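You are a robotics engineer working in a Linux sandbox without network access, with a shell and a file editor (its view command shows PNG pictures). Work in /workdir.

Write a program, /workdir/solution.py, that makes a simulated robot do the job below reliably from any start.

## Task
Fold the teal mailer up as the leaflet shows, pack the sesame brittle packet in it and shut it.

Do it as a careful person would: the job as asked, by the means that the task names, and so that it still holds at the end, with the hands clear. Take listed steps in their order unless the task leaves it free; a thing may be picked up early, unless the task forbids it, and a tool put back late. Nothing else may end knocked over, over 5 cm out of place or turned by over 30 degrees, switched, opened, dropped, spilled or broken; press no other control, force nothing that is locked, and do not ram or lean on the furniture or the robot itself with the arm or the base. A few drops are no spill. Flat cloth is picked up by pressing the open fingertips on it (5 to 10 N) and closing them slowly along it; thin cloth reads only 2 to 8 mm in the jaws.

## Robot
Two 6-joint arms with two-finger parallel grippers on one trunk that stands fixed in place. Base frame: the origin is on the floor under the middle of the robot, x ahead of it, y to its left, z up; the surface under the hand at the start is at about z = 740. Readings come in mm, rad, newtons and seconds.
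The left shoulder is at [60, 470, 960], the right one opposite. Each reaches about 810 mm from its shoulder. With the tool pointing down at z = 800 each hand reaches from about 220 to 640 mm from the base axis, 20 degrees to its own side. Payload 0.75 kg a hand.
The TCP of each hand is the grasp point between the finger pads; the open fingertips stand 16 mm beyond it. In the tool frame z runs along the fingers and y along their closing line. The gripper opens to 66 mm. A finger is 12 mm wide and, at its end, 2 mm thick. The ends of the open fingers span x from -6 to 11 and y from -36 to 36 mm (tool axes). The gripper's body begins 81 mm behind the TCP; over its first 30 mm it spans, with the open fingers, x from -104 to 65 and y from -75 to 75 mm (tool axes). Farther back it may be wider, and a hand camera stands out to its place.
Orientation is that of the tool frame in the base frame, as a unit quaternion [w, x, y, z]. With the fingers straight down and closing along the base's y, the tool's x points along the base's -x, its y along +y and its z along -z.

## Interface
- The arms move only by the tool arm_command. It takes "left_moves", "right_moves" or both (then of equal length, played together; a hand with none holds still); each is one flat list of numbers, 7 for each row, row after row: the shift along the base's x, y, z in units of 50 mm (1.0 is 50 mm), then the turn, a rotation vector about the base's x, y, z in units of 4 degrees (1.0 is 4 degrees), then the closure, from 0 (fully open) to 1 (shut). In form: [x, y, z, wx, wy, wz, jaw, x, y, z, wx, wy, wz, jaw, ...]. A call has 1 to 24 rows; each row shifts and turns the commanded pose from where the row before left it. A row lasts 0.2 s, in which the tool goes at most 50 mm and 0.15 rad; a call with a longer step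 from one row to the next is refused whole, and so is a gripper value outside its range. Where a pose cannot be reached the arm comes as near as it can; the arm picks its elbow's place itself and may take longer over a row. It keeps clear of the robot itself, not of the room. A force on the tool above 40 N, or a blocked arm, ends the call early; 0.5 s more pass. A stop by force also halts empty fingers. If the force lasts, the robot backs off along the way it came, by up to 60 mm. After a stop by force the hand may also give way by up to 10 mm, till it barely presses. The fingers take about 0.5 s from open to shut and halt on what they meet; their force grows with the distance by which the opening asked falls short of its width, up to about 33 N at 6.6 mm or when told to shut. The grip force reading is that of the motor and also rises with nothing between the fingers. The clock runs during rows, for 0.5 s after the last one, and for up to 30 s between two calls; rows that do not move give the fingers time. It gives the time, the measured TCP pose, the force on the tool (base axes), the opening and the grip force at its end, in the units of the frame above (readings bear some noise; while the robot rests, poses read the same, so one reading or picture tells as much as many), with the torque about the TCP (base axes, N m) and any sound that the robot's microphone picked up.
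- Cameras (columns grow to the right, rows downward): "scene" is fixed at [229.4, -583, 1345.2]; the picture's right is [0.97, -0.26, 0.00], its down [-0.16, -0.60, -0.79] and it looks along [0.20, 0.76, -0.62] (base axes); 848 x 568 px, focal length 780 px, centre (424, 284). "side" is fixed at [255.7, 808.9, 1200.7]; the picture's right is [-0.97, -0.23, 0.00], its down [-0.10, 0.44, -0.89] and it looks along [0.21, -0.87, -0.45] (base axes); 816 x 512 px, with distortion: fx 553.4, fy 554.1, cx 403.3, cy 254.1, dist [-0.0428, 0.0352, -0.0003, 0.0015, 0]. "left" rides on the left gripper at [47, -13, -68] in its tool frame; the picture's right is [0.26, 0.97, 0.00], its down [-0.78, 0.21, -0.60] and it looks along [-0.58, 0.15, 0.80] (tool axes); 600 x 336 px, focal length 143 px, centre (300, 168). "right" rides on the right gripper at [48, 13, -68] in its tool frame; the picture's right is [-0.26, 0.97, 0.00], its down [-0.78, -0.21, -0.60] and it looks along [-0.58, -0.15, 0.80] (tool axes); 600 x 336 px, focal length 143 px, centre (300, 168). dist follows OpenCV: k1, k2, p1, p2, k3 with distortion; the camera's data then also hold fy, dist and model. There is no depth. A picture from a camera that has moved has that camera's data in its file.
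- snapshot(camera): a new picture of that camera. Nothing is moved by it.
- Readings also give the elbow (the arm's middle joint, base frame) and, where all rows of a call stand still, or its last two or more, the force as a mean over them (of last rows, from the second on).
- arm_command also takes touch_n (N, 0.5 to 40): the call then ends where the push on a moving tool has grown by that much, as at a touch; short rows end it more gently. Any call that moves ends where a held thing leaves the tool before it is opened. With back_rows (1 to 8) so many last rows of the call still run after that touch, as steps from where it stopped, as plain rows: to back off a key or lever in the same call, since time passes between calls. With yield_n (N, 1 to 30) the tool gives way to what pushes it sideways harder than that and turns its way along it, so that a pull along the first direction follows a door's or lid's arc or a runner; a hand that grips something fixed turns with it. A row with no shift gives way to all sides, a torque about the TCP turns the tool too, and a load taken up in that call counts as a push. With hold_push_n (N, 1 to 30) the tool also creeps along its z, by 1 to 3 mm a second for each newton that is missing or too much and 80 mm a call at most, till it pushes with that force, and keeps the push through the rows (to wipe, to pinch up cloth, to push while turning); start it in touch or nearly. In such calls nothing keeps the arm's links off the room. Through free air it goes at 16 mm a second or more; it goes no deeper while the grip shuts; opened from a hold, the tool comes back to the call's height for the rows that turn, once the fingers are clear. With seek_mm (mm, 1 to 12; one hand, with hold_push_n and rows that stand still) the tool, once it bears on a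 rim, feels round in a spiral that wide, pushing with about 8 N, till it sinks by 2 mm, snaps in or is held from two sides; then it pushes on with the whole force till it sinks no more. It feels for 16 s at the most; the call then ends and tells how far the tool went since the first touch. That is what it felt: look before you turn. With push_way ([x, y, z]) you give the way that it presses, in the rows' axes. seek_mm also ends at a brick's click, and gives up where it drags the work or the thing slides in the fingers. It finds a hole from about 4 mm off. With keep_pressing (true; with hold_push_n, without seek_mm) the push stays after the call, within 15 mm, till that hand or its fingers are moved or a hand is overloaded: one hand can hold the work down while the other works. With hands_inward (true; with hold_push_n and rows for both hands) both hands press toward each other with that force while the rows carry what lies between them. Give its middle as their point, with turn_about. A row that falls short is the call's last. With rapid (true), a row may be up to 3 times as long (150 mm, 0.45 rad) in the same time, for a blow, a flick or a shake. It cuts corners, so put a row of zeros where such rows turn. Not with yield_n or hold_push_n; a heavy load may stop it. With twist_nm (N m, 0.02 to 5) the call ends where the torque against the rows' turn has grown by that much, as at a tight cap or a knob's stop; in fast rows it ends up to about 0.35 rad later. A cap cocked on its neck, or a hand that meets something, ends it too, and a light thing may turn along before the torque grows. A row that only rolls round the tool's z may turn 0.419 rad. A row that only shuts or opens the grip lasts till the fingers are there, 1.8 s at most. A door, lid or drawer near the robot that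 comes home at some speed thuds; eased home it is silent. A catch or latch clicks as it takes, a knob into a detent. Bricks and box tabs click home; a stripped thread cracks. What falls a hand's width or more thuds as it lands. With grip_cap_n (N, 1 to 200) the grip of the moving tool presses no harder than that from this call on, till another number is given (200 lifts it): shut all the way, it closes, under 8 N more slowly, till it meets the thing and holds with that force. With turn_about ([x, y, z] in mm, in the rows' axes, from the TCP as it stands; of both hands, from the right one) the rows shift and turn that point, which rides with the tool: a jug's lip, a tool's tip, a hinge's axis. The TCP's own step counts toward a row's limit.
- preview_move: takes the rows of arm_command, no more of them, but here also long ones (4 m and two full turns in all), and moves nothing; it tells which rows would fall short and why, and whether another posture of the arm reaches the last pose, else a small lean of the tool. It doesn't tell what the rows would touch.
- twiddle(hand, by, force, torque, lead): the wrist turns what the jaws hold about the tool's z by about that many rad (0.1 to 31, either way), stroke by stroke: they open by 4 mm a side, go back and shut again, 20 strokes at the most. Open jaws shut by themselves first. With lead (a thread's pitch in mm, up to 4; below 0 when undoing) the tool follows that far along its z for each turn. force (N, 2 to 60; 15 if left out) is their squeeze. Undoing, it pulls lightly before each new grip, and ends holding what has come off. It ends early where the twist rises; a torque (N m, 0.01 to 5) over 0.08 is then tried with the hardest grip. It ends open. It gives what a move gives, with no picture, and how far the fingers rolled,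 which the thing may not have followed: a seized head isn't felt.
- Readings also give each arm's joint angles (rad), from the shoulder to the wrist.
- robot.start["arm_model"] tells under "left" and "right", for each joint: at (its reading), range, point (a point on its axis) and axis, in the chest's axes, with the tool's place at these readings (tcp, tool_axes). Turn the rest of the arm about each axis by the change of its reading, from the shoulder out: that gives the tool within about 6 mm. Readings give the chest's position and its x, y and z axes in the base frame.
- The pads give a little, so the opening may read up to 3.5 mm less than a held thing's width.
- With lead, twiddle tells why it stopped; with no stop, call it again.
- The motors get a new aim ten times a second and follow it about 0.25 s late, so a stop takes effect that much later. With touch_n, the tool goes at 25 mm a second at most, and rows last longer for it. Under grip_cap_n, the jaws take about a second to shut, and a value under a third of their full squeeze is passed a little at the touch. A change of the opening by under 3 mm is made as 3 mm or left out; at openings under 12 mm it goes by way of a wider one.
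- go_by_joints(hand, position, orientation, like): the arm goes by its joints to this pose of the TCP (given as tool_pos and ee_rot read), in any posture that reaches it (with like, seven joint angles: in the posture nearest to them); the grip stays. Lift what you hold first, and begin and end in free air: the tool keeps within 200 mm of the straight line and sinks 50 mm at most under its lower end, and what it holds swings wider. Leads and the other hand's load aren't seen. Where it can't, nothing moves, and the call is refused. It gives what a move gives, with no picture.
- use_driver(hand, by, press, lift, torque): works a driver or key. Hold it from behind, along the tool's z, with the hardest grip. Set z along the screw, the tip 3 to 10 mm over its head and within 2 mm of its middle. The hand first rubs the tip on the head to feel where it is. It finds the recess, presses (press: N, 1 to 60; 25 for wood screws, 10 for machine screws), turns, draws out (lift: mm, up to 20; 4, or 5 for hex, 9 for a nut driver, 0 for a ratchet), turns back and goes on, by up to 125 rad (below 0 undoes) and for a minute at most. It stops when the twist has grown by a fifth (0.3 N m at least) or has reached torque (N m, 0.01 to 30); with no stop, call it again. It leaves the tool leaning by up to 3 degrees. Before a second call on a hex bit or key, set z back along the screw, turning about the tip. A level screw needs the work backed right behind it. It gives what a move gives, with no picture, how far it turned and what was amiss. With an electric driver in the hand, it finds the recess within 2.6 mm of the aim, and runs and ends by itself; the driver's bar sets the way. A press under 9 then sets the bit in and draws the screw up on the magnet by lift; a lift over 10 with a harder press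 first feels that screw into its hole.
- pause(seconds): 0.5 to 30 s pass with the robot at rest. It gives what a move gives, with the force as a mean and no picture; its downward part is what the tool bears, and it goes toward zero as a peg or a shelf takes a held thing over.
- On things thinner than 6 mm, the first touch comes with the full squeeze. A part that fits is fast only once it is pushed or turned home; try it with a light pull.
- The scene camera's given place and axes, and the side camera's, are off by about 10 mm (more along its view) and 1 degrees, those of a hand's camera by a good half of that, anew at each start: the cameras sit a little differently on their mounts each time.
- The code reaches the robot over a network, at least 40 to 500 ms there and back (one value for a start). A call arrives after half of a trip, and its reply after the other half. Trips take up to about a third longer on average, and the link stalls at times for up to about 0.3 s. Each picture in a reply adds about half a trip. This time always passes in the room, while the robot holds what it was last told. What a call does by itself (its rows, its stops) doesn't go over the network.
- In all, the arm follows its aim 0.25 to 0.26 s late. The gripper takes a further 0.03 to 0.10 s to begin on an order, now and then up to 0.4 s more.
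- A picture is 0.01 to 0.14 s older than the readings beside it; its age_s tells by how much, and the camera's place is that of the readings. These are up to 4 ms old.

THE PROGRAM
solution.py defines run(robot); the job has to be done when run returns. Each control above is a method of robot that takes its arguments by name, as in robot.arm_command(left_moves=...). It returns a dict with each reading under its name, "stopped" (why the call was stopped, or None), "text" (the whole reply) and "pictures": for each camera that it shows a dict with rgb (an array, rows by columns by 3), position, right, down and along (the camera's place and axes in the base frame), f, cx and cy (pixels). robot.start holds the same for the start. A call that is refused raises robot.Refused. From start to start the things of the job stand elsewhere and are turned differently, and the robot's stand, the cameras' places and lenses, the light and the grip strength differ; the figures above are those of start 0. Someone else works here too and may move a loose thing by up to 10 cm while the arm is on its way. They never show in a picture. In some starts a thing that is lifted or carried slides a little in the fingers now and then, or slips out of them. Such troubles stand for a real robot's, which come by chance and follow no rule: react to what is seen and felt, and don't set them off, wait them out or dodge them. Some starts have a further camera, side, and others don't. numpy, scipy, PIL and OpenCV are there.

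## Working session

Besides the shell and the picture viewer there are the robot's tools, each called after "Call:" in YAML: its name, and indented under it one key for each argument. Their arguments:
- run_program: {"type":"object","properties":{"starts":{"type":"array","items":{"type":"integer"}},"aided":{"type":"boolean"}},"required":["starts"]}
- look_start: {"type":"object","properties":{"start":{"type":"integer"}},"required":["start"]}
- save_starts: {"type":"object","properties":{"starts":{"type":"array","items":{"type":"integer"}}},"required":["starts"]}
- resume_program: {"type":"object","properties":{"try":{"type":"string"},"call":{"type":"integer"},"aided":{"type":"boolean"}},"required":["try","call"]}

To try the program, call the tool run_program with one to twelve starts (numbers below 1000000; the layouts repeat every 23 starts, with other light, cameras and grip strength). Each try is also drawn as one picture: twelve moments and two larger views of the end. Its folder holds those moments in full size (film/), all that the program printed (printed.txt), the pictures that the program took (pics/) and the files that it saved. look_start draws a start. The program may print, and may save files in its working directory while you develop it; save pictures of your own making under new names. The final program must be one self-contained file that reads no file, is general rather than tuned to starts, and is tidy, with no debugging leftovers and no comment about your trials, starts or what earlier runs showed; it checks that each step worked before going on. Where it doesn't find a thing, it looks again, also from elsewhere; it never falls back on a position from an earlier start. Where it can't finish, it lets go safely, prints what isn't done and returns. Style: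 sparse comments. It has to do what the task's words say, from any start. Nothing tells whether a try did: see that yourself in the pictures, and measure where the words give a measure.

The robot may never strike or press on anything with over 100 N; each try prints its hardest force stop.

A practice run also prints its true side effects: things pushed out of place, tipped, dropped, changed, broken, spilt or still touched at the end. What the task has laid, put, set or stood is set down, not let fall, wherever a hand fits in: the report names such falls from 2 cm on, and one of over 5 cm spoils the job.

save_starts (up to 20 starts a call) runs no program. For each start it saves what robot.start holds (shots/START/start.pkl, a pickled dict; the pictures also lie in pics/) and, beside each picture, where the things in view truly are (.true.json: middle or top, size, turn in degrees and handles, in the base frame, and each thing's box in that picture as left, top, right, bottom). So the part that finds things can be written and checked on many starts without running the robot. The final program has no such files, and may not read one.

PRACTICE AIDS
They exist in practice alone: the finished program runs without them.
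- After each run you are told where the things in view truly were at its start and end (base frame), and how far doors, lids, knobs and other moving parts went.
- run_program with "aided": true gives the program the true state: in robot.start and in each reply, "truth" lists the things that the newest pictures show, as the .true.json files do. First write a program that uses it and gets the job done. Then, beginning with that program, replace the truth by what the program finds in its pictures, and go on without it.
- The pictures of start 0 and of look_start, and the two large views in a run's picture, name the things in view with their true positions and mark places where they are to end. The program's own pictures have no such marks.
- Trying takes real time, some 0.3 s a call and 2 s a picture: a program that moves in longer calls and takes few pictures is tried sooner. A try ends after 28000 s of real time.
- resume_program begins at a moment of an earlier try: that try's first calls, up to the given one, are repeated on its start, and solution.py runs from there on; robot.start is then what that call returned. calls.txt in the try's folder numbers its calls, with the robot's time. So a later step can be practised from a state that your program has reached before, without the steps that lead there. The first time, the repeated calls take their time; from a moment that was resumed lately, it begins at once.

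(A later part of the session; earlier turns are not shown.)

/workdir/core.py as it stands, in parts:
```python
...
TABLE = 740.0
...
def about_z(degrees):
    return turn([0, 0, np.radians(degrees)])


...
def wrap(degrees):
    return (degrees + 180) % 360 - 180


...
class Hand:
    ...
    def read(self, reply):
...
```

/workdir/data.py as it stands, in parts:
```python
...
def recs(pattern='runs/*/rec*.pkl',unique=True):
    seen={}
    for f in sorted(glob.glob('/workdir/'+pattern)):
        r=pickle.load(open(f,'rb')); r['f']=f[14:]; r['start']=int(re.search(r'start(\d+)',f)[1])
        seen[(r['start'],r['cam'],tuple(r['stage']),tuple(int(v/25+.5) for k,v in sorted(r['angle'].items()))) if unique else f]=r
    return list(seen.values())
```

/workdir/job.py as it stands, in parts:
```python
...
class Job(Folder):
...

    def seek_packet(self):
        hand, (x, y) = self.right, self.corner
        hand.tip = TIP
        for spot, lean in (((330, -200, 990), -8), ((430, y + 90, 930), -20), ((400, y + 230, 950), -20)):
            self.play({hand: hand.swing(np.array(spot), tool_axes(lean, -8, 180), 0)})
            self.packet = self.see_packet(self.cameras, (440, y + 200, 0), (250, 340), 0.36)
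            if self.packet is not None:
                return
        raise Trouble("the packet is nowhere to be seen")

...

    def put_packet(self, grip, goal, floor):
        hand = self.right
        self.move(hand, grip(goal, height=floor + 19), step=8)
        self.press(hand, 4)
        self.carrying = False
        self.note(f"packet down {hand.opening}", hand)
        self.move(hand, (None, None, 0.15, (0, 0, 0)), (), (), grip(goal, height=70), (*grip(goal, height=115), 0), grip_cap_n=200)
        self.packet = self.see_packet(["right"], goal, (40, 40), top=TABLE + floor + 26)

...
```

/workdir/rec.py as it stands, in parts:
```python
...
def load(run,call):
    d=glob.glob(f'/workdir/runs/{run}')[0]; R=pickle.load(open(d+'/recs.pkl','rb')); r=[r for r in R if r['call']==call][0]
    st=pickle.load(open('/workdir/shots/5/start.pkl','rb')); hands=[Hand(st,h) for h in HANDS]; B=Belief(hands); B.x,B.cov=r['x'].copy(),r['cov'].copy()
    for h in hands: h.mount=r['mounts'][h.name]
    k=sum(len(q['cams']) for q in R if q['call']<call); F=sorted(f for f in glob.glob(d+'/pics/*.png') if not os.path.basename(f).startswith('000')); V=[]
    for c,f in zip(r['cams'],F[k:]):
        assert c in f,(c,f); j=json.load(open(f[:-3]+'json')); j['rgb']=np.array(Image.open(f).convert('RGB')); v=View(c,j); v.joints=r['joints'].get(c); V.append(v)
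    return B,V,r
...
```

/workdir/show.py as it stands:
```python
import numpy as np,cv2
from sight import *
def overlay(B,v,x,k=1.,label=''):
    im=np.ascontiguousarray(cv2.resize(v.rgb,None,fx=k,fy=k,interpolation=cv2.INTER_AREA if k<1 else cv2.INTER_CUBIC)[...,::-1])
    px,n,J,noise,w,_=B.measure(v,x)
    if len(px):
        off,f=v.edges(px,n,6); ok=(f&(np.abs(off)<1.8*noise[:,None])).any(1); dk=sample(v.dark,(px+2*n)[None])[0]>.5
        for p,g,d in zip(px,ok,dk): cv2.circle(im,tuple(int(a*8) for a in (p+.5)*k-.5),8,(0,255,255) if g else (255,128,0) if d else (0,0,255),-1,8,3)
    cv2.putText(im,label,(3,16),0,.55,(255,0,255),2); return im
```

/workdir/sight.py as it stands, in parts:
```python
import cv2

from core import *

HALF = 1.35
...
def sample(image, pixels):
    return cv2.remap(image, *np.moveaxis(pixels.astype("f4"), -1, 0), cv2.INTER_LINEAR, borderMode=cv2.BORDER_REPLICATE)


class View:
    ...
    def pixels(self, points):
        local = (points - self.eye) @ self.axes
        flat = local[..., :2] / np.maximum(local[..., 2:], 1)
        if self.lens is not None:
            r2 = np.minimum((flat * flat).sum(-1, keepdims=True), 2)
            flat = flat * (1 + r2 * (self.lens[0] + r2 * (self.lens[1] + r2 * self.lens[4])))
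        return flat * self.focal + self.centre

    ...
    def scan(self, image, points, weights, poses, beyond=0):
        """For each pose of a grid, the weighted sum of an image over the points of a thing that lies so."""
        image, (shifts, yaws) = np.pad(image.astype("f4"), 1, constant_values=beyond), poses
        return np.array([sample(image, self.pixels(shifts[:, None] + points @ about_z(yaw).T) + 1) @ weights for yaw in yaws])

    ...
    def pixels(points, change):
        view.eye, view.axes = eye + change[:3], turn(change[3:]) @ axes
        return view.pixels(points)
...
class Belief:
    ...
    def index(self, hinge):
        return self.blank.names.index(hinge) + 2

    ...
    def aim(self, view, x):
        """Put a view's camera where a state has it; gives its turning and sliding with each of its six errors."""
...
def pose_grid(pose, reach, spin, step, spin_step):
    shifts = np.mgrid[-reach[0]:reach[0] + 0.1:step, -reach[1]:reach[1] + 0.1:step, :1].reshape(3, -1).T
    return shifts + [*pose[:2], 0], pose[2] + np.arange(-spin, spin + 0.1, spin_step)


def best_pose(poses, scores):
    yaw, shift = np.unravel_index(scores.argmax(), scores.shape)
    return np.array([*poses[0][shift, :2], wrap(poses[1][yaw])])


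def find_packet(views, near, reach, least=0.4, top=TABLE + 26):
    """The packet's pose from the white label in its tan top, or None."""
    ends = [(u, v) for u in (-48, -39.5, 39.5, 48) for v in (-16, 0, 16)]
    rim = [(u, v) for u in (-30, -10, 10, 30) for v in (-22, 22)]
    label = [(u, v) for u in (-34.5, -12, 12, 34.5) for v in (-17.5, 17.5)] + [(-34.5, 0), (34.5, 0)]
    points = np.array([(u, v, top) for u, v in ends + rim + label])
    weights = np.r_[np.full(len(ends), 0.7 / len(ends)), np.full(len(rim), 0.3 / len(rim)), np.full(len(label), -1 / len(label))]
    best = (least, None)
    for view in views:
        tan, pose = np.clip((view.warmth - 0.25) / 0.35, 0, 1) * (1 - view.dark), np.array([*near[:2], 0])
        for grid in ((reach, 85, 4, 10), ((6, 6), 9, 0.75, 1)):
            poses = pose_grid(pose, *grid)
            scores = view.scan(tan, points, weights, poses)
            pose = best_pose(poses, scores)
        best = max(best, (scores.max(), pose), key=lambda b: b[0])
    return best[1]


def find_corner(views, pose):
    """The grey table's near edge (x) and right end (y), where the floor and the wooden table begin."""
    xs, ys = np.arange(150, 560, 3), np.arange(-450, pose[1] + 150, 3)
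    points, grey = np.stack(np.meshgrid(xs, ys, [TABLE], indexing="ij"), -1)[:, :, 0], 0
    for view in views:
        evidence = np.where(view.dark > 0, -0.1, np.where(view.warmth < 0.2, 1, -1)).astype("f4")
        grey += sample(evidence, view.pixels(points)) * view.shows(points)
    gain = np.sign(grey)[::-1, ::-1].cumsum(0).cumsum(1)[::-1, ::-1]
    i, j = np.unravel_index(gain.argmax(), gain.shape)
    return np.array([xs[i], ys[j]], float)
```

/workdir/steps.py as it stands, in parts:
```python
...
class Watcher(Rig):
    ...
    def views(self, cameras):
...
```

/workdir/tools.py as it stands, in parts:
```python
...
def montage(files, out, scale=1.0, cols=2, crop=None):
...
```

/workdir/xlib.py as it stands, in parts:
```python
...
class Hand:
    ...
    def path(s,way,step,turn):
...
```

View /workdir/tmp/a.png

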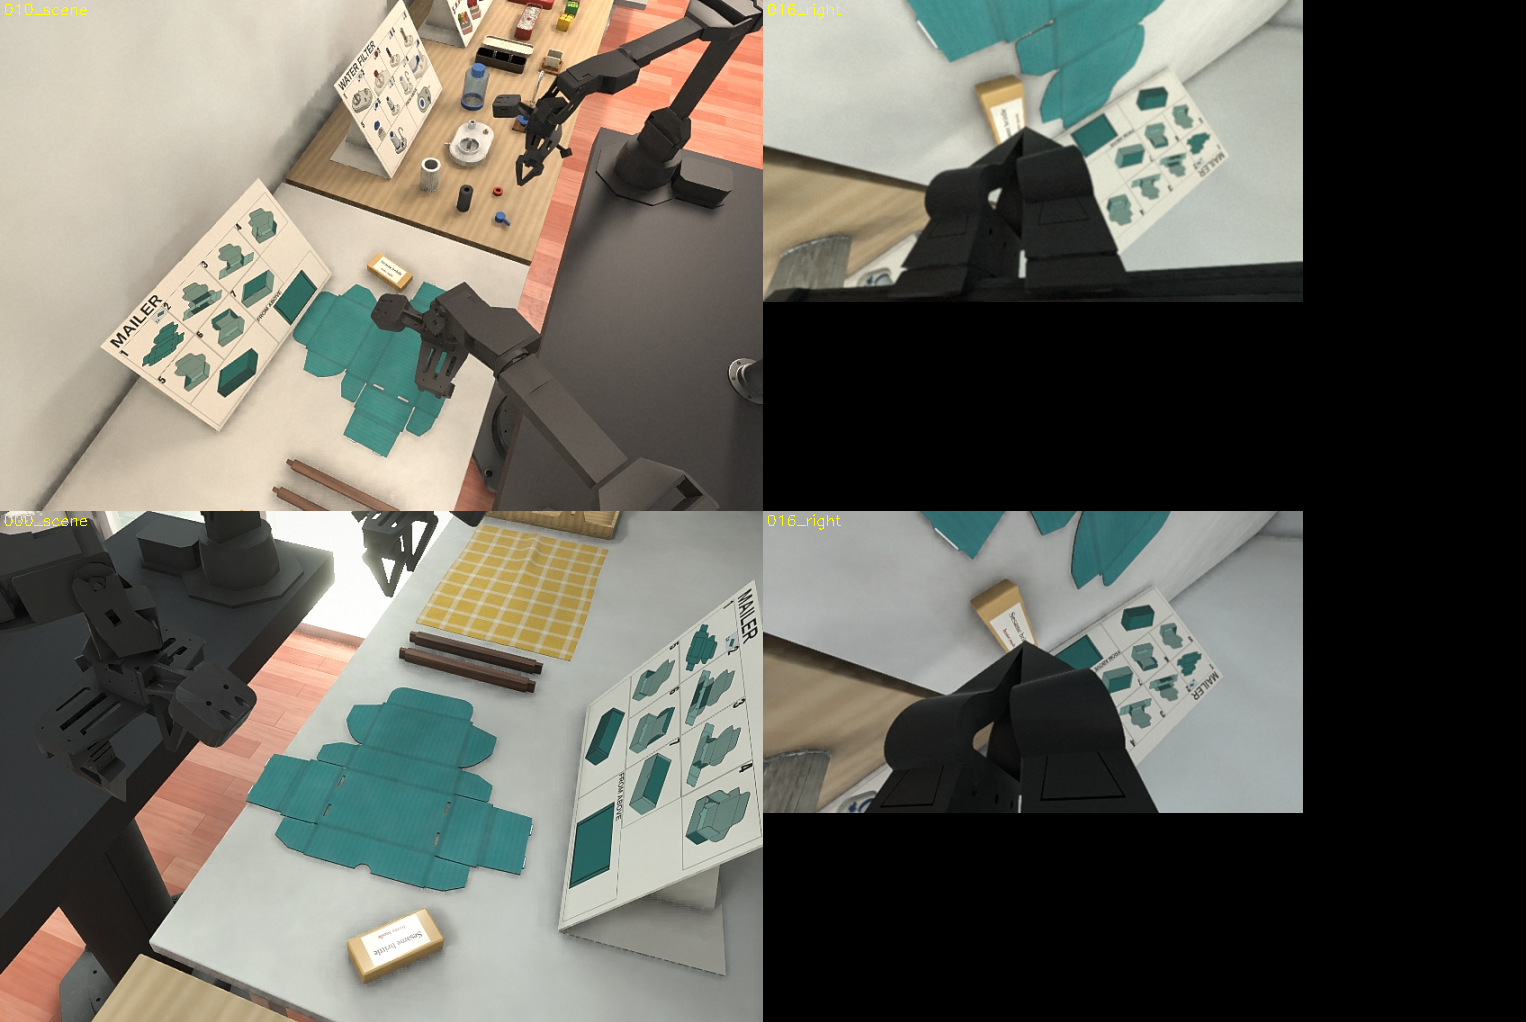

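```bash
cd /workdir && cat rec.py; sed -n 1,110p steps.py
```

```text
"""rec.py RUN CALL... : refit recorded looks, draw overlays to tmp/m.png"""
import sys,glob,pickle,json,os; sys.path.insert(0,'/workdir')
from show import *; from tools import montage; from PIL import Image
np.set_printoptions(precision=1,suppress=True,linewidth=200)
def load(run,call):
    d=glob.glob(f'/workdir/runs/{run}')[0]; R=pickle.load(open(d+'/recs.pkl','rb')); r=[r for r in R if r['call']==call][0]
    st=pickle.load(open('/workdir/shots/5/start.pkl','rb')); hands=[Hand(st,h) for h in HANDS]; B=Belief(hands); B.x,B.cov=r['x'].copy(),r['cov'].copy()
    for h in hands: h.mount=r['mounts'][h.name]
    k=sum(len(q['cams']) for q in R if q['call']<call); F=sorted(f for f in glob.glob(d+'/pics/*.png') if not os.path.basename(f).startswith('000')); V=[]
    for c,f in zip(r['cams'],F[k:]):
        assert c in f,(c,f); j=json.load(open(f[:-3]+'json')); j['rgb']=np.array(Image.open(f).convert('RGB')); v=View(c,j); v.joints=r['joints'].get(c); V.append(v)
    return B,V,r
if __name__=='__main__':
    ims=[]
    for call in map(int,sys.argv[2:]):
        B,V,r=load(sys.argv[1],call); fit=B.refine(V,B.x); print(call,r['stage'][-3:],'prior',B.x[:7],'fit',fit.x[:7],round(fit.share,2),'true',r['pose'],[round(r['angle'].get(k,0)) for k in('front','back','lid','tuck')])
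        ims+=[overlay(B,v,fit.x,600/v.rgb.shape[1],f'{call} {v.name}') for v in V]
    montage(ims,'/workdir/tmp/m.png',1,2)
from sight import *

UPRIGHT = 96
MIDDLE = np.array([0, 45.0, 0])


def laid(pose, points):
    """Where points of a thing lie when it has this pose on the table."""
    return np.asarray(points, float) @ about_z(pose[2]).T + [*pose[:2], TABLE]


def between(start, goal, count, share=1.0):
    """Poses on the way from one to another, turning about the blank's middle."""
    first, last, spin = laid(start, MIDDLE), laid(goal, MIDDLE), wrap(goal[2] - start[2])
    return [np.r_[(first + k * (last - first) - about_z(start[2] + k * spin) @ MIDDLE)[:2], start[2] + k * spin]
            for k in np.linspace(0, share, count)]


class Hinge:
    """A crease, seen from the place on it where a finger works: points by angle and radius."""

    def __init__(self, point, out, up=(0, 0, 1), camera=0, aside=(0, 0)):
        self.point, self.out, self.up, self.aside = (np.array(v, float) for v in (point, out, up, aside))
        self.camera = camera

    def along(self, angle):
        c, s = cos_sin(angle)
        return c * self.out + s * self.up

    def at(self, angle, radius):
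        return self.point + radius * self.along(angle)

    def lean(self, lean):
        """A number leans the hand outward from the hinge; a tuple gives its axes in full."""
        return (*self.out[:2] * lean + self.aside, self.camera) if np.isscalar(lean) else lean

    def force(self, angle, inward, around):
        return -inward * self.along(angle) + around * self.along(angle + 90)


class Watcher(Rig):
    """Keeps track of the mailer through all cameras."""

    def __init__(self, robot):
        super().__init__(robot)
        self.belief, self.cameras = Belief(self.hands), list(robot.start["pictures"])
        for hand in self.hands:
            hand.mount = find_mount(hand, View(hand.name, robot.start["pictures"][hand.name]))
        self.doubts = {}

    @property
    def pose(self):
        return self.belief.x[:3].copy()

    def angle(self, hinge):
        return self.belief.x[self.belief.index(hinge)]

    def off(self, pose):
        """How far the mailer lies from a pose, a degree counting as 2.5 mm."""
        return max(np.linalg.norm(self.pose[:2] - pose[:2]), 2.5 * abs(wrap(self.pose[2] - pose[2])))

    def expect(self, angles, spread=7):
        """Hinges should now stand at these angles; the next inspection finds out whether they do."""
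        for hinge, angle in angles.items():
            self.doubts.setdefault(hinge, self.angle(hinge))
            self.belief.expect(hinge, angle, spread)

    def views(self, cameras):
        views = []
        for name in cameras:
            views.append(View(name, self.robot.snapshot(camera=name)["pictures"][name]))
            if name in HANDS:
                views[-1].joints = self.belief.hands[name].joints
                self.belief.forget_play(self.belief.hands[name])
            self.belief.aim(views[-1], self.belief.x)
        return views

    def look(self, hand):
        """Set a hand right by its own picture of the mailer; where that does not fit, all cameras are asked."""
        belief, views = self.belief, self.views([hand.name])
        belief.loosen(0.7, 1)
        fit = belief.refine(views, belief.x)
        if fit.share < 0.62:
            belief.loosen(4, 7)
            fit = max(fit, belief.refine(views, belief.x), key=lambda f: f.score)
        self.note("look", hand, fit)
        if fit.share < 0.55:
            self.inspect()
        else:
            belief.adopt(fit)

    def inspect(self, reach=(120, 120), spin=45):
        """Find the mailer and the hinges in doubt in all cameras, searching where they are not as expected."""
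        belief, views = self.belief, self.views(self.cameras)
        belief.loosen(3, 2)
        fit = belief.refine(views, belief.x)
        if fit.share < 0.68:
            belief.loosen(15)
            belief.x = belief.search(views, belief.search(views, belief.x, reach, spin, 14), (15, 15), 9, 5)
            fit = max(fit, belief.refine(views, belief.refine(views, belief.x).x), key=lambda f: f.score)
        hinges = sorted(self.doubts, key=belief.index)
        if not all(belief.confirms(fit, hinge) for hinge in hinges):
            self.note("doubt " + str([h for h in hinges if not belief.confirms(fit, h)]), None, fit)
            first = fit
            for guess in ({}, self.doubts):
                belief.adopt(first)
                for hinge in hinges:
                    belief.expect(hinge, guess.get(hinge, self.angle(hinge)), 6)
                belief.loosen(1.5)
                for hinge in hinges:
```

```bash
cd /workdir && cat > pk.py <<'E'
"""pk.py: collect the views of packet searches"""
import sys,glob,pickle,json,os,re; sys.path.insert(0,'/workdir')
from rec import *
out=[]
for d in sorted(glob.glob('runs/06[1-5]_*')+glob.glob('runs/05[5-9]_*')):
    if not os.path.exists(d+'/recs.pkl'): continue
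    try: R=pickle.load(open(d+'/recs.pkl','rb'))
    except Exception: continue
    s=int(d.split('start')[1])%23
    log=open(d+'/log.txt').read()
    for r in R:
        if 'see_packet' in r['stage'] and 'survey' in r['stage']:
            t=None
            for f in glob.glob(f'shots/{s}/**/*.true.json',recursive=True):
                for o in json.load(open(f)):
                    if isinstance(o,dict) and o.get('name')=='sesame brittle packet': t=o
            out.append((os.path.basename(d),r['call'],None if t is None else [*t['centre'][:2],t['yaw']]))
pickle.dump(out,open('tmp/pk.pkl','wb')); print(len(out)); print(out[:3], sum(o[2] is None for o in out))
E
python3 pk.py; ls shots/5 shots/5/pics; head -c 600 shots/5/pics/*scene.true.json
```

```text
41
[('056_start19', 12, None), ('057_start13', 12, None), ('057_start19', 12, None)] 41
shots/5:
pics
start.pkl

shots/5/pics:
000_left.json
000_left.png
000_left.true.json
000_right.json
000_right.png
000_right.true.json
000_scene.json
000_scene.png
000_scene.true.json
000_side.json
000_side.png
000_side.true.json
{"time_s": 0.0, "things": [{"name": "teal mailer", "centre": [327.0, 259.0, 741.0], "size": [171.0, 108.0, 3.0], "yaw": -131.0, "tilt": 0, "foot_top_z": [740.0, 743.0], "box": [305, 269, 441, 353]}, {"name": "sesame brittle packet", "centre": [347.0, -37.0, 753.0], "size": [105.0, 48.0, 26.0], "yaw": 8.0, "tilt": 0, "foot_top_z": [740.0, 766.0], "box": [188, 437, 290, 513]}, {"name": "teal mailer inside", "top": [330.0, 257.0, 743.0], "size": [127.0, 81.0], "yaw": -131.0}, {"name": "teal mailer right back ear", "centre": [318.0, 127.0, 741.0], "handles": [[303.0, 116.0, 741.0]], "moves": "turn
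```

```bash
cd /workdir && sed -i 's/for o in json.load(open(f)):/for o in json.load(open(f))["things"]:/' pk.py && python3 pk.py && cat > pk2.py <<'E'
import sys,pickle; sys.path.insert(0,'/workdir')
from rec import *
def scores(view,near,reach,top=TABLE+26):
    groups=[[(s*u,v) for u in (48,39.5) for v in (-16,0,16)] for s in (-1,1)]+[[(u,s*22) for u in (-30,-10,10,30)] for s in(-1,1)]
    label=[(u,v) for u in (-34.5,-12,12,34.5) for v in (-17.5,17.5)]+[(-34.5,0),(34.5,0)]
    tan=np.clip((view.warmth-0.25)/0.35,0,1)*(1-view.dark)
    poses=pose_grid(np.array([*near[:2],0]),reach,85,4,10)
    def S(P,im=tan): return view.scan(im,np.array([(u,v,top) for u,v in P]),np.full(len(P),1/len(P)),poses)
    g=[S(P) for P in groups]; l=S(label)
    old=0.35*(g[0]+g[1])+0.15*(g[2]+g[3])-l
    ring=S([(s*u,t*v) for u,v in ((70,0),(66,36),(25,42)) for s in(-1,1) for t in (-1,1)])
    l2=S([(u,v) for u in (-28,-10,10,28) for v in (-12,12)])
    new=0.7*np.minimum(g[0],g[1])+0.15*(g[2]+g[3])-l
    new2=0.7*np.minimum(g[0],g[1])+0.3*np.minimum(g[2],g[3])-l2-0.3*ring
    return poses,old,new,new2
for run,call,t in pickle.load(open('tmp/pk.pkl','rb')):
    if t is None: continue
    B,V,r=load(run,call); o=''
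    for v in V:
        B.aim(v,B.x); poses,*SS=scores(v,(440,t[1]*0-20),(250,340)); d=np.linalg.norm(poses[0][:,:2]-t[:2],axis=1)
        o+=' | '+v.name[:2]+' '+' '.join(f'{100*S[:,d<25].max():3.0f}/{100*S[:,d>70].max():<3.0f}' for S in SS)
    print(run[2:].replace('_start','_'),o,flush=True)
E
python3 pk2.py
```

```text
41
[('056_start19', 12, [466.0, -183.0, -156.0]), ('057_start13', 12, [348.0, -232.0, -161.0]), ('057_start19', 12, [466.0, -183.0, -156.0])] 0
6_19  | sc   4/14    1/9     0/12  | ri  27/29   18/18   16/23  | le  28/24   23/6    20/5   | si  45/34   37/13   29/11 
7_13  | sc  13/21    5/12    5/15  | ri  46/27   45/15   46/19  | le   0/13    0/4     0/2   | si  58/34   55/15   48/14 
7_19  | sc   3/13    1/8     0/12  | ri  28/29   18/18   16/24  | le  37/26   29/7    25/5   | si  45/34   37/13   29/11 
7_5  | sc  64/31   61/15   61/13  | ri  41/25   39/16   38/19  | le  41/27   41/10   37/12  | si  20/33    6/9     1/11 
8_19  | sc   3/14    1/9     0/12  | ri  28/26   17/19   15/22  | le  33/25   28/7    25/5   | si  45/34   37/13   29/11 
8_20  | sc  24/37   10/34   12/37  | ri  20/29    9/18   10/18  | le  31/28   23/16   19/14  | si  44/34   35/13   39/9  
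8_5  | sc  65/31   62/15   62/13  | ri  45/24   43/16   41/20  | le  41/27   40/10   33/12  | si  20/33    6/9     1/11 
1_0  | sc  72/31   69/13   60/9   | ri  39/27   35/15   34/16  | le  28/29   17/11   19/8   | si  29/31   17/18   16/11 
1_10  | sc  28/29    8/13    4/16  | ri  19/28    4/18    2/23  | le  31/26   13/12   12/14  | si  55/36   42/19   37/14 
1_12  | sc  27/32   11/16    8/19  | ri  26/24    8/16    7/15  | le  40/26   40/10   35/11  | si  27/34   22/12   24/11 
1_16  | sc  16/19    6/6     2/3   | ri  43/27   34/12   32/11  | le  33/28   29/8    28/5   | si  56/34   44/12   31/5  
1_2  | sc  25/31    8/16    7/14  | ri  45/29   38/28   38/32  | le  34/27   32/13   31/17  | si  64/33   63/10   59/9  
1_5  | sc  63/31   60/13   61/14  | ri  45/24   44/15   40/19  | le  42/27   41/10   34/12  | si  20/33    6/9     1/11 
1_7  | sc  29/30   10/15    9/14  | ri  50/29   46/22   47/28  | le  43/31   34/11   37/10  | si  68/34   64/10   60/4  
1_9  | sc  24/29    8/13    5/15  | ri  13/24    3/13    0/18  | le   0/27    0/11    0/13  | si  27/30   20/12   24/8  
1_9  | sc  24/29    8/10    5/12  | ri  59/30   48/14   42/11  | le   0/28    0/11    0/13  | si  27/31   21/12   24/7  
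2_1  | sc  26/28   19/11   16/11  | ri  42/30   37/20   35/27  | le  32/29   28/10   26/14  | si  17/32    3/14    1/12 
2_11  | sc  48/29   42/15   39/18  | ri  32/39   24/29   25/30  | le  39/26   39/11   34/14  | si  28/31   17/11   19/10 
2_14  | sc  43/34   38/32   36/39  | ri  48/31   47/28   44/28  | le  30/25   17/11   19/12  | si  47/37   46/26   44/26 
2_15  | sc  27/31    5/23    2/25  | ri  22/33    5/20    5/19  | le   0/23    0/16    0/17  | si  49/33   43/15   35/11 
2_17  | sc  25/23    6/9     4/11  | ri  43/20   35/11   31/11  | le  31/29    7/11    0/8   | si  26/29   19/10   22/8  
2_18  | sc  28/33   25/18   19/19  | ri  39/29   37/21   37/20  | le  29/29   14/12   14/11  | si  56/35   45/18   38/17 
2_21  | sc  31/32   21/17   15/16  | ri  59/28   57/19   53/17  | le  60/30   57/8    54/7   | si  57/35   54/16   55/23 
2_22  | sc   0/27    0/15    0/10  | ri  25/26    4/14    6/13  | le  22/25    6/8     3/7   | si  26/33   19/11   21/15 
2_22  | sc   0/20    0/18    0/14  | ri  49/26   36/10   34/9   | le  21/24    6/9     3/7   | si  25/32   19/11   22/15 
2_3  | sc   5/32    3/17    0/15  | ri  39/30   26/18   25/17  | le  34/30   24/13   27/11  | si  36/35   29/15   30/15 
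2_4  | sc  63/45   59/45   58/41  | ri  56/29   51/21   48/24  | le  62/29   60/13   52/10  | si  68/53   61/49   51/50 
2_6  | sc  31/27   14/17   13/19  | ri  48/31   42/22   39/22  | le  46/27   46/13   40/15  | si  56/37   48/18   42/17 
2_8  | sc  52/31   37/15   28/19  | ri  56/36   52/29   53/38  | le  52/32   42/13   46/15  | si  46/34   39/12   37/7  
5_115  | sc  68/31   65/10   53/7   | ri  34/24   29/15   30/17  | le  31/30   26/10   23/11  | si  29/31   18/20   17/18 
5_116  | sc  40/34   36/26   33/31  | ri  40/29   34/22   36/27  | le  35/30   34/9    28/9   | si  27/28   13/11   15/16 
5_119  | sc  29/35   22/32   21/26  | ri  47/36   42/36   41/33  | le  47/28   36/9    38/6   | si  59/44   57/34   51/38 
5_120  | sc  28/33   27/11   23/13  | ri  41/24   37/18   37/20  | le  48/30   44/11   43/13  | si  66/32   66/13   54/18 
5_121  | sc  27/28   20/11   25/15  | ri  50/32   42/21   39/23  | le  33/24   25/11   31/10  | si  68/37   60/18   49/18 
5_123  | sc  77/44   74/41   68/43  | ri  58/38   55/29   53/36  | le  59/30   47/16   43/13  | si  55/33   39/14   37/8  
5_124  | sc  59/31   54/15   44/12  | ri  24/24    4/14    2/15  | le  16/18    4/6     0/7   | si  25/33   15/16   13/15 
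5_128  | sc  63/32   61/9    60/5   | ri  48/26   45/13   43/16  | le  18/16    0/6     0/4   | si  27/31   16/9    10/5  
5_130  | sc  28/36   25/21   27/21  | ri  14/23    3/14    0/16  | le  21/31    7/18    3/19  | si  27/33   21/21   20/30 
5_134  | sc  77/36   77/28   71/29  | ri  47/33   43/23   36/27  | le  29/23   26/7    22/4   | si  23/30   16/11   12/10 
5_135  | sc  51/35   41/25   43/23  | ri  40/33   29/24   30/23  | le  45/33   43/16   39/14  | si  64/34   57/16   42/19 
5_137  | sc  47/29   44/9    48/9   | ri  25/25    4/9     5/9   | le  19/23    5/7     4/7   | si  27/27   19/8    19/7  
```

```bash
cd /workdir && cat > pk3.py <<'E'
import sys,pickle; sys.path.insert(0,'/workdir')
from rec import *
ims=[]
for run,call,t in pickle.load(open('tmp/pk.pkl','rb')):
    if not any(k in run for k in ('130','124','137','062_start15','061_start10','058_start20','061_start12','062_start1')) or len(ims)>=40: continue
    B,V,r=load(run,call)
    for v in V:
        B.aim(v,B.x); u,w=np.meshgrid(np.arange(-80,80,1.),np.arange(-55,55,1.)); P=np.stack([u,w,0*u],-1)@about_z(t[2]).T+[*t[:2],TABLE+26]
        px=v.pixels(P); a=sample(v.rgb,px)[...,::-1]; b=np.clip(sample(v.warmth,px)*255,0,255).astype('u1')
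        im=np.concatenate([a,cv2.cvtColor(b,cv2.COLOR_GRAY2BGR)],1).copy(); cv2.putText(im,run[2:]+v.name[:2],(2,10),0,0.35,(0,0,255)); ims.append(im)
montage(ims,'tmp/a.png',1,4)
E
python3 pk3.py
```

```text
(no output)
```

View /workdir/tmp/a.png

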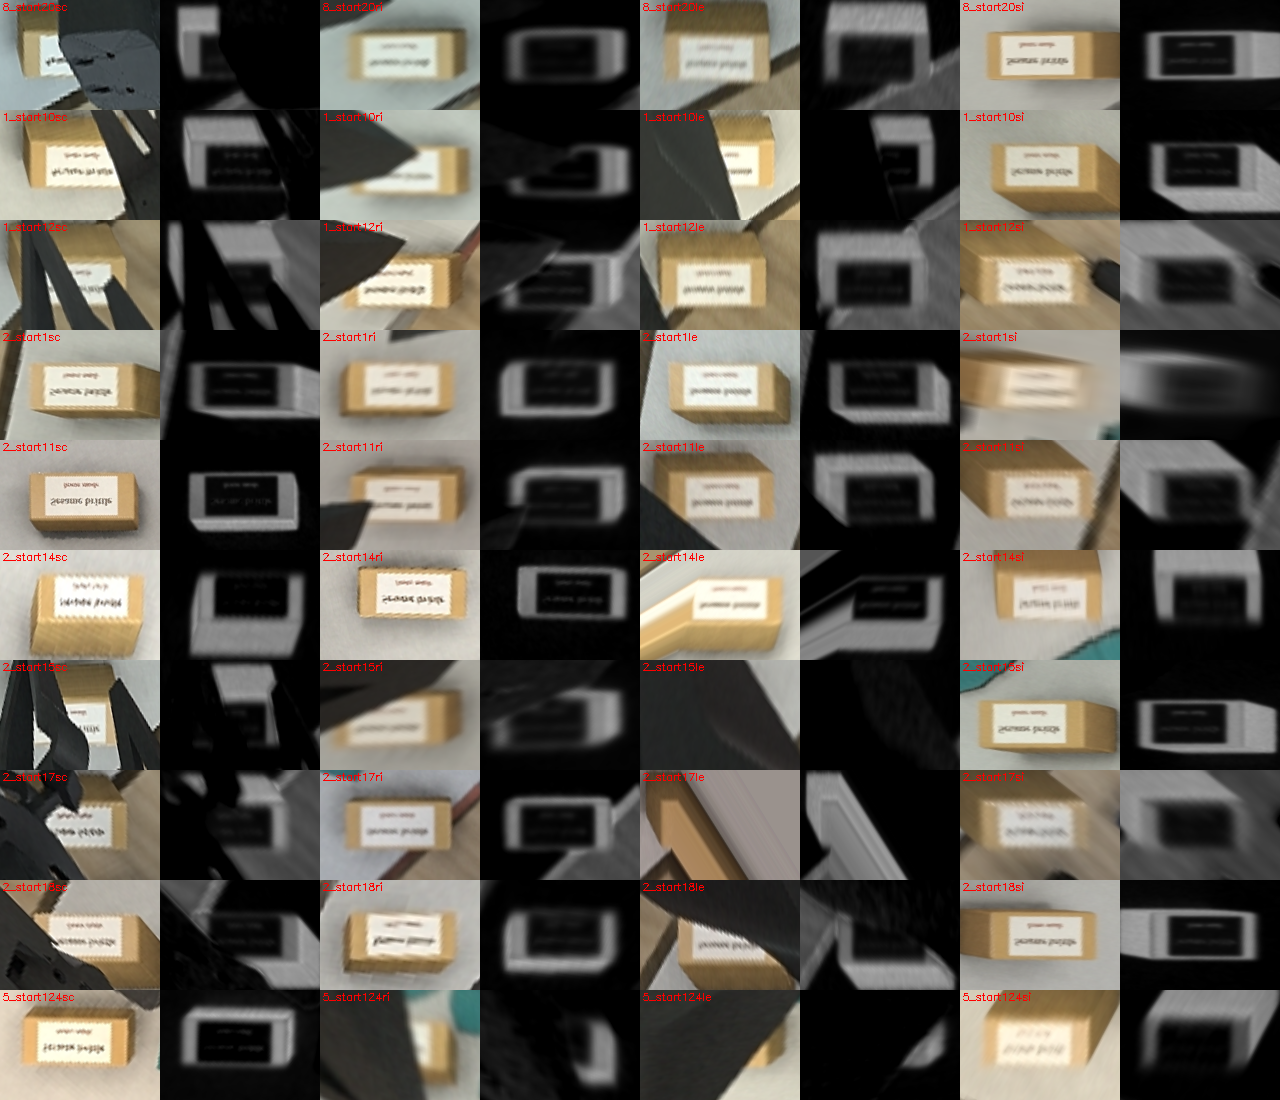

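```bash
cd /workdir && cat > pk2.py <<'E'
import sys,pickle; sys.path.insert(0,'/workdir')
from rec import *
from scipy.ndimage import maximum_filter
def scores(view,near,reach,top=TABLE+26):
    groups=[[(s*44,v) for v in (-15,-5,5,15)] for s in (-1,1)]+[[(u,s*22) for u in (-27,-9,9,27)] for s in(-1,1)]+[[(s*u,v) for u in (10,28) for v in (-12,12)] for s in(-1,1)]
    tan=np.clip(view.warmth,0.1,0.6)*(1-view.dark); white=np.clip(view.warmth,0.1,0.6)+0.2*view.dark+view.teal
    poses=pose_grid(np.array([*near[:2],0]),reach,85,4,10)
    def S(P,im): return view.scan(im,np.array([(u,v,top) for u,v in P]),np.full(len(P),1/len(P)),poses)
    e1,e2,r1,r2=[S(P,tan) for P in groups[:4]]; l=np.maximum(*[S(P,white) for P in groups[4:]])
    ring=np.minimum(*[S([(s*u,t*v) for u,v in ((68,8),(64,36),(25,40)) for t in (-1,1)],tan) for s in(-1,1)])
    a=0.65*np.minimum(e1,e2)+0.35*np.minimum(r1,r2)-l
    b=0.65*np.minimum(e1,e2)+0.35*(r1+r2)/2-0.75*l-0.25*ring
    return poses,2*a,2*b
for run,call,t in pickle.load(open('tmp/pk.pkl','rb')):
    B,V,r=load(run,call); o=''; T=[0,0]
    for v in V:
        B.aim(v,B.x); poses,*SS=scores(v,(440,-20),(250,340)); d=np.linalg.norm(poses[0][:,:2]-t[:2],axis=1)
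        o+=' | '+v.name[:2]+' '+' '.join(f'{100*S[:,d<25].max():3.0f}/{100*S[:,d>70].max():<3.0f}' for S in SS)
        for k,S in enumerate(SS): T[k]+=maximum_filter(np.maximum(S.max(0),0).reshape(126,-1),7).ravel()**2
    print(run[2:].replace('_start','_').ljust(6),o,'||',' '.join(f'{100*S[d<25].max()**.5:3.0f}/{100*S[d>70].max()**.5:<3.0f}' for S in T),poses[0][np.where(d>70,T[0],0).argmax(),:2],flush=True)
E
python3 pk2.py
```

```text
6_19    | sc -60/9   -42/16  | ri  41/25   47/30  | le  42/5    45/13  | si  51/30   63/26  ||  78/30   91/34  [ 502. -280.]
7_13    | sc -43/18  -21/27  | ri  64/24   70/27  | le   0/3     0/9   | si  61/31   71/36  ||  89/31  100/40  [ 354. -332.]
7_19    | sc -60/7   -42/18  | ri  41/24   47/30  | le  42/4    48/14  | si  51/30   63/26  ||  78/30   92/34  [ 478. -276.]
7_5     | sc  71/7    79/20  | ri  52/25   63/28  | le  50/15   65/16  | si  21/15   19/23  || 103/26  122/34  [414. -64.]
8_19    | sc -60/8   -42/17  | ri  41/24   47/29  | le  43/5    46/14  | si  51/30   63/26  ||  78/30   91/33  [ 502. -280.]
8_20    | sc  17/19   29/22  | ri  32/21   37/27  | le  40/17   44/32  | si  69/24   70/28  ||  87/31   95/43  [ 426. -188.]
8_5     | sc  71/7    79/20  | ri  52/25   61/26  | le  49/14   64/16  | si  21/15   19/23  || 103/26  120/34  [ 302. -104.]
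1_0     | sc  76/12   81/22  | ri  50/17   64/23  | le   0/14   16/23  | si  32/16   31/28  ||  97/21  109/38  [ 330. -280.]
1_10    | sc  11/19   16/24  | ri  -1/34    5/36  | le  -4/27    9/26  | si  58/34   72/29  ||  64/42   82/42  [ 470. -160.]
1_12    | sc -21/29   -3/28  | ri  18/24   22/21  | le  57/23   57/25  | si  43/18   40/20  ||  74/37   73/35  [ 562. -244.]
1_16    | sc -46/0   -31/12  | ri  62/5    66/18  | le  40/11   51/15  | si  63/8    73/22  ||  97/11  111/30  [234. 304.]
1_2     | sc -32/21  -16/25  | ri  61/47   70/45  | le  41/21   55/24  | si  65/6    80/24  ||  98/47  120/49  [ 418. -128.]
1_5     | sc  70/7    79/21  | ri  52/26   61/26  | le  50/14   66/17  | si  21/14   19/24  || 103/27  121/35  [422. -80.]
1_7     | sc -49/23  -20/27  | ri  59/42   73/41  | le  60/7    69/17  | si  64/4    77/17  || 106/42  127/47  [ 390. -140.]
1_9     | sc -12/29    2/27  | ri -60/23  -42/29  | le -60/16  -45/32  | si  36/18   47/19  ||  36/36   47/41  [ 334. -260.]
1_9     | sc -13/28    1/21  | ri  62/9    74/20  | le -60/17  -45/32  | si  36/19   47/19  ||  72/30   87/37  [ 346. -260.]
2_1     | sc  40/19   49/24  | ri  55/35   69/39  | le  39/21   52/28  | si   6/24   13/20  ||  79/39   99/48  [ 394. -120.]
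2_11    | sc  49/21   60/30  | ri  37/47   45/46  | le  49/26   61/25  | si  35/24   38/23  ||  86/51  104/54  [ 418. -168.]
2_14    | sc  54/45   62/45  | ri  58/42   62/39  | le  18/21   33/20  | si  52/33   61/29  ||  97/61  111/61  [ 266. -200.]
2_15    | sc -27/35  -15/40  | ri  10/36   13/36  | le -60/11  -44/19  | si  64/31   72/33  ||  66/45   75/48  [ 506. -144.]
2_17    | sc -12/11   10/19  | ri  57/17   61/22  | le   0/12    9/20  | si  40/14   37/20  ||  69/20   74/27  [ 282. -344.]
2_18    | sc  38/23   37/23  | ri  54/27   66/34  | le -11/16   15/26  | si  67/30   73/26  ||  94/32  107/42  [ 466. -252.]
2_21    | sc  22/25   22/30  | ri  71/15   75/20  | le  69/12   77/20  | si  77/29   81/30  || 128/34  136/40  [ 514. -304.]
2_22    | sc -60/12  -45/16  | ri   0/23    7/21  | le -26/20  -10/22  | si  32/20   41/20  ||  32/35   42/33  [ 506. -248.]
2_22    | sc -60/24  -45/25  | ri  62/22   66/26  | le -25/20  -10/23  | si  32/18   40/19  ||  70/42   78/41  [ 506. -240.]
2_3     | sc -52/19  -37/26  | ri  53/25   57/30  | le  44/22   48/23  | si  45/31   53/27  ||  83/32   91/37  [ 326. -332.]
2_4     | sc  75/67   77/68  | ri  64/32   68/33  | le  62/16   73/23  | si  71/61   80/60  || 136/93  149/94  [ 270. -172.]
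2_6     | sc  16/21   21/29  | ri  60/36   74/36  | le  52/19   67/25  | si  66/31   79/30  || 105/46  129/49  [ 386. -100.]
2_8     | sc  43/17   53/25  | ri  60/51   73/48  | le  77/21   84/26  | si  55/30   68/34  || 120/51  141/54  [ 378. -116.]
5_115   | sc  75/18   78/25  | ri  44/17   56/24  | le  39/15   45/25  | si  33/19   29/31  || 101/25  110/34  [ 430. -184.]
5_116   | sc  23/39   29/38  | ri  54/39   70/40  | le  45/10   58/18  | si  -1/22   14/26  ||  74/56   96/59  [ 378. -144.]
5_119   | sc  37/44   47/42  | ri  67/38   68/42  | le  44/13   58/17  | si  65/49   73/46  || 110/67  125/66  [ 266. -172.]
5_120   | sc  45/22   44/25  | ri  50/25   60/26  | le  51/16   67/19  | si  64/29   73/29  || 106/36  124/40  [ 366. -116.]
5_121   | sc  35/21   47/22  | ri  62/33   72/37  | le  41/18   56/20  | si  69/31   77/29  || 108/46  129/49  [ 378. -100.]
5_123   | sc  75/59   82/58  | ri  59/51   72/50  | le  73/23   83/29  | si  58/10   70/15  || 133/80  154/81  [ 390. -124.]
5_124   | sc  60/24   74/20  | ri -30/23  -14/27  | le -57/11  -36/20  | si  24/17   34/27  ||  65/35   81/34  [ 574. -316.]
5_128   | sc  65/3    77/17  | ri  64/23   69/25  | le   0/10    0/21  | si  35/19   32/20  ||  97/24  108/32  [ 258. -272.]
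5_130   | sc  37/33   48/33  | ri -27/24  -15/26  | le -50/29  -26/28  | si  36/27   37/29  ||  52/45   61/48  [ 514. -120.]
5_134   | sc  78/44   83/39  | ri  61/28   69/37  | le  45/6    54/19  | si  31/19   27/20  || 114/49  124/51  [ 514. -236.]
5_135   | sc  44/24   63/25  | ri  55/27   63/33  | le  62/22   64/32  | si  64/25   77/27  || 114/43  134/47  [ 654. -348.]
5_137   | sc  61/19   73/21  | ri   1/20    7/19  | le   3/17    5/20  | si  31/22   38/17  ||  68/33   83/33  [ 510. -272.]
```

```bash
cd /workdir && cp sight.py tmp/sight_065.py && cp job.py tmp/job_065.py && cp steps.py tmp/steps_065.py && cp core.py tmp/core_065.py && python3 - <<'E'
s=open('sight.py').read()
a=s.index('def find_packet'); b=s.index('def find_corner')
new='''def find_packet(views, near, reach, top):
    """How well the pictures show a white label between the tan ends of a packet, and the packet's pose there."""
    def mean(image, us, vs):
        points = np.array([(u, v, top) for u in us for v in vs])
        return view.scan(image, points, np.full(len(points), 1 / len(points)), poses)
    poses, scores = pose_grid(np.array([*near[:2], 0]), reach, 85, 4, 10), []
    for view in views:
        warmth = np.clip(view.warmth, 0.1, 0.6)
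        tan, tinted = warmth * (1 - view.dark), warmth + 0.2 * view.dark + view.teal
        ends, label, beyond = ([mean(image, s * np.array(us), vs) for s in (-1, 1)] for image, us, vs in (
            (tan, [44], (-15, -5, 5, 15)), (tinted, (10, 28), (-12, 12)), (tan, [66], (-36, -8, 8, 36))))
        rim = mean(tan, (-27, -9, 9, 27), (-22, 22))
        scores.append(1.3 * np.minimum(*ends) + 0.7 * rim - 1.5 * np.maximum(*label) - 0.5 * np.minimum(*beyond))
    scores, rows = np.maximum(scores, 0), len(np.unique(poses[0][:, 0]))
    agreed = np.linalg.norm([maximum_filter(s.max(0).reshape(rows, -1), 7).ravel() for s in scores], axis=0)
    scores *= np.linalg.norm(poses[0] - poses[0][agreed.argmax()], axis=1) < 25
    best = scores.max((1, 2)).argmax()
    view, poses = views[best], pose_grid(best_pose(poses, scores[best]), (6, 6), 9, 0.75, 1)
    tan = np.clip((view.warmth - 0.2) / 0.35, 0, 1) * (1 - view.dark)
    frame = 0.7 * mean(tan, (-48, -39.5, 39.5, 48), (-16, 0, 16)) + 0.3 * mean(tan, (-30, -10, 10, 30), (-22, 22))
    return agreed.max(), best_pose(poses, frame - mean(tan, (-34.5, -12, 12, 34.5), (-17.5, 0, 17.5)))


'''
s=s[:a]+new+s[b:]
s=s.replace('import cv2\n\nfrom core','import cv2\nfrom scipy.ndimage import maximum_filter\n\nfrom core')
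open('sight.py','w').write(s)
E
cat > pk4.py <<'E'
import sys,pickle,re,time; sys.path.insert(0,'/workdir')
from rec import *
for d in sorted(glob.glob('runs/06[25]_*')):
    R=pickle.load(open(d+'/recs.pkl','rb')); L={int(m[1]):m[2] for m in re.finditer(r'(\d+) packet seen (None|\[.*?\])',open(d+'/log.txt').read())}
    last=None; o=[]
    for r in R:
        if 'see_packet' not in r['stage']: continue
        n=r['call']; old=L.get(n); old=None if old in(None,'None') else np.array(old[1:-1].split(),float)
        st=r['stage'][r['stage'].index('see_packet')-1]
        if st=='seek_packet' or (old is None and last is None): last=old if old is not None else last; continue
        inbox=st=='put_packet' and 'pack' in r['stage']
        near=old if old is not None else r['pose'] if inbox else last
        B,V,_=load(os.path.basename(d),n); [B.aim(v,B.x) for v in V]
        s,p=find_packet(V,near+[7,-9,0],(40,40) if st=='put_packet' else (110,110),TABLE+26+2.7*inbox)
        e=p-near; e[2]=wrap(2*e[2])/2
        o.append(f"{st[0]}{'B' if inbox else ''}{'?' if old is None else ''}{100*s:.0f}"+('' if np.abs(e).max()<1.6 else str(e.round().astype(int)).replace(' ',',')))
        last=old if old is not None else last
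        if len(o)>9: break
    print(d[7:].replace('_start','_'),*o,flush=True)
E
python3 pk4.py
```

```text
2_1 t74 t79[0,2,0] p81
2_11 t76 t75[,2,,6,-1] p80 t81 t85 pB73
2_14 t72 t64 p66 t65 t66 pB64
2_15 d75 d74 d78 t79 t79 p83
2_17 t75 t79 p65 t65 t65 pB77
2_18 t77 t74 p69 t67 t65 pB63
2_21 t80 t81 p81 t79 t80 pB78
2_22 d20[-28,-44,,-4] d58 t78 t74 p81
2_3 t75 t73 p77 t78 t81 pB75
2_4 t72 t?32[-80,-28,-79] t20[,-6,-21,-77] t73 t78 p72 t69 t78 pB81
2_6 t80[0,2,0] t70 p84
2_8 t73 t83 p82
5_115 t74 t79 p66 t67 t81 pB64
5_116 t75 t75 p80 t78 t80 pB53
5_119 t60 t53 p75 t70 t73 pB78
5_120 t71 t70 p79 t79 t77 pB?26[-3,-2,,2] d?5[,79,,83,-84] d?5[,79,,87,-84] d?5[71,95,26] t68
5_121 t85 t77 p86 t79 t81 pB69
5_123 t77 t84 p77 t79 t82 pB70
5_124 d?19[-28,-47,,-1] d?19[-29,-47,,-1] d?19[-23,-48,,,0] d?19[-27,-48,,,0] d?19[-28,-48,,,0] d?19[-29,-47,,-1] d?19[-24,-50,,,0] d?19[-22,-50,,,0] d?19[-30,-48,,,0] d?19[-31,-48,,,0]
5_128 t74 t79 pB75
5_130
5_134 t82 t76 pB61
5_135 t76 t74 p80 t77 t76 pB65
5_137 d?19[-27,-48,,-1] d?19[-26,-48,,-1] d?19[-26,-48,,-1] d?19[-27,-48,,-1] d?19[-24,-48,,-1] d?19[-25,-48,,-2] d?19[-25,-48,,-2] d?19[-25,-49,,-1] d?19[-26,-48,,-2] d?19[-26,-48,,-2]
```

```bash
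cd /workdir && cat > pv.py <<'E'
import sys; sys.path.insert(0,'/workdir')
from rec import *
ims=[]
for a in sys.argv[1:]:
    run,call=a.split(':'); B,V,r=load(run,int(call)); ims+=[cv2.resize(v.rgb[...,::-1],(600,int(600*v.rgb.shape[0]/v.rgb.shape[1]))) for v in V]
montage(ims,'/workdir/tmp/a.png',1,2)
E
python3 pv.py 065_start120:454 065_start116:$(grep "packet seen" runs/065_start116/log.txt | tail -1 | cut -d' ' -f1) 065_start120:489 062_start22:14; sed -n '193,204p;220,232p' runs/065_start120/log.txt | cut -c1-150
```

```text
== 423 the packet inside try 0 cpu 27 
425 look  r 0.73/75 @ 373 29 -90 err 4 -1 0 !F86
427 look  r 0.63/59 @ 372 28 -90 err 3 -2 0 !lid-46 !B94 !F85
429 slid  [ -5.3 -54.   29.1] F [ -7 -14   1] max 4 15
434 inspect   0.91/355 @ 378 9 -15 err 0 0 0 
436 packet seen [ 518.5 -106.2   36. ] 
438 packet seen [ 521.8 -104.    36. ] 
445 inspect   0.90/362 @ 378 9 -15 err 0 0 0 
452 packet down 47.7  [ 0.4 -7.  12. ] F [ 4 15 12] max 2 19
454 packet seen None 
459 inspect   0.77/386 @ 375 2 -14 err 0 0 1 
== 459 the packet inside try 1 cpu 28 
== 513 the packet inside try 2 cpu 40 
517 inspect   0.84/331 @ 375 2 -14 err 0 0 1 
== 517 the lid shut try 0 cpu 40 
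519 look  r 0.76/66 @ 374 4 -14 err -1 2 1 !B94
521 look  r 0.84/40 @ 375 4 -14 err 0 2 1 !B94
523 clamped  [ -6.5 -56.   28.4] F [-3 -5 15] max 3 16
525 look  l 0.83/32 @ 375 4 -14 err -1 1 1 
527 look  l 0.86/38 @ 375 4 -14 err -1 1 1 
528 lid forward lid=9 tilt 1 [ -1.9  38.8 136.1] F [-9  6  2] max 11 16
531 lid free lid=-2 [-0.4 89.4 49.9] F [-9  2  4] max 9 16
536 inspect   0.75/267 @ 375 3 -14 err -1 0 1 
== 536 the lid shut try 1 cpu 41 
537 backed  [ 0.3 52.4 41.7] F [-9  5  4] max 11 12Traceback (most recent call last):
  File "/workdir/pv.py", line 5, in <module>
    run,call=a.split(':'); B,V,r=load(run,int(call)); ims+=[cv2.resize(v.rgb[...,::-1],(600,int(600*v.rgb.shape[0]/v.rgb.shape[1]))) for v in V]
                                 ~~~~^^^^^^^^^^^^^^^
  File "/workdir/rec.py", line 6, in load
    d=glob.glob(f'/workdir/runs/{run}')[0]; R=pickle.load(open(d+'/recs.pkl','rb')); r=[r for r in R if r['call']==call][0]
                                                                                       ~~~~~~~~~~~~~~~~~~~~~~~~~~~~~~~~~^^^
IndexError: list index out of range
```

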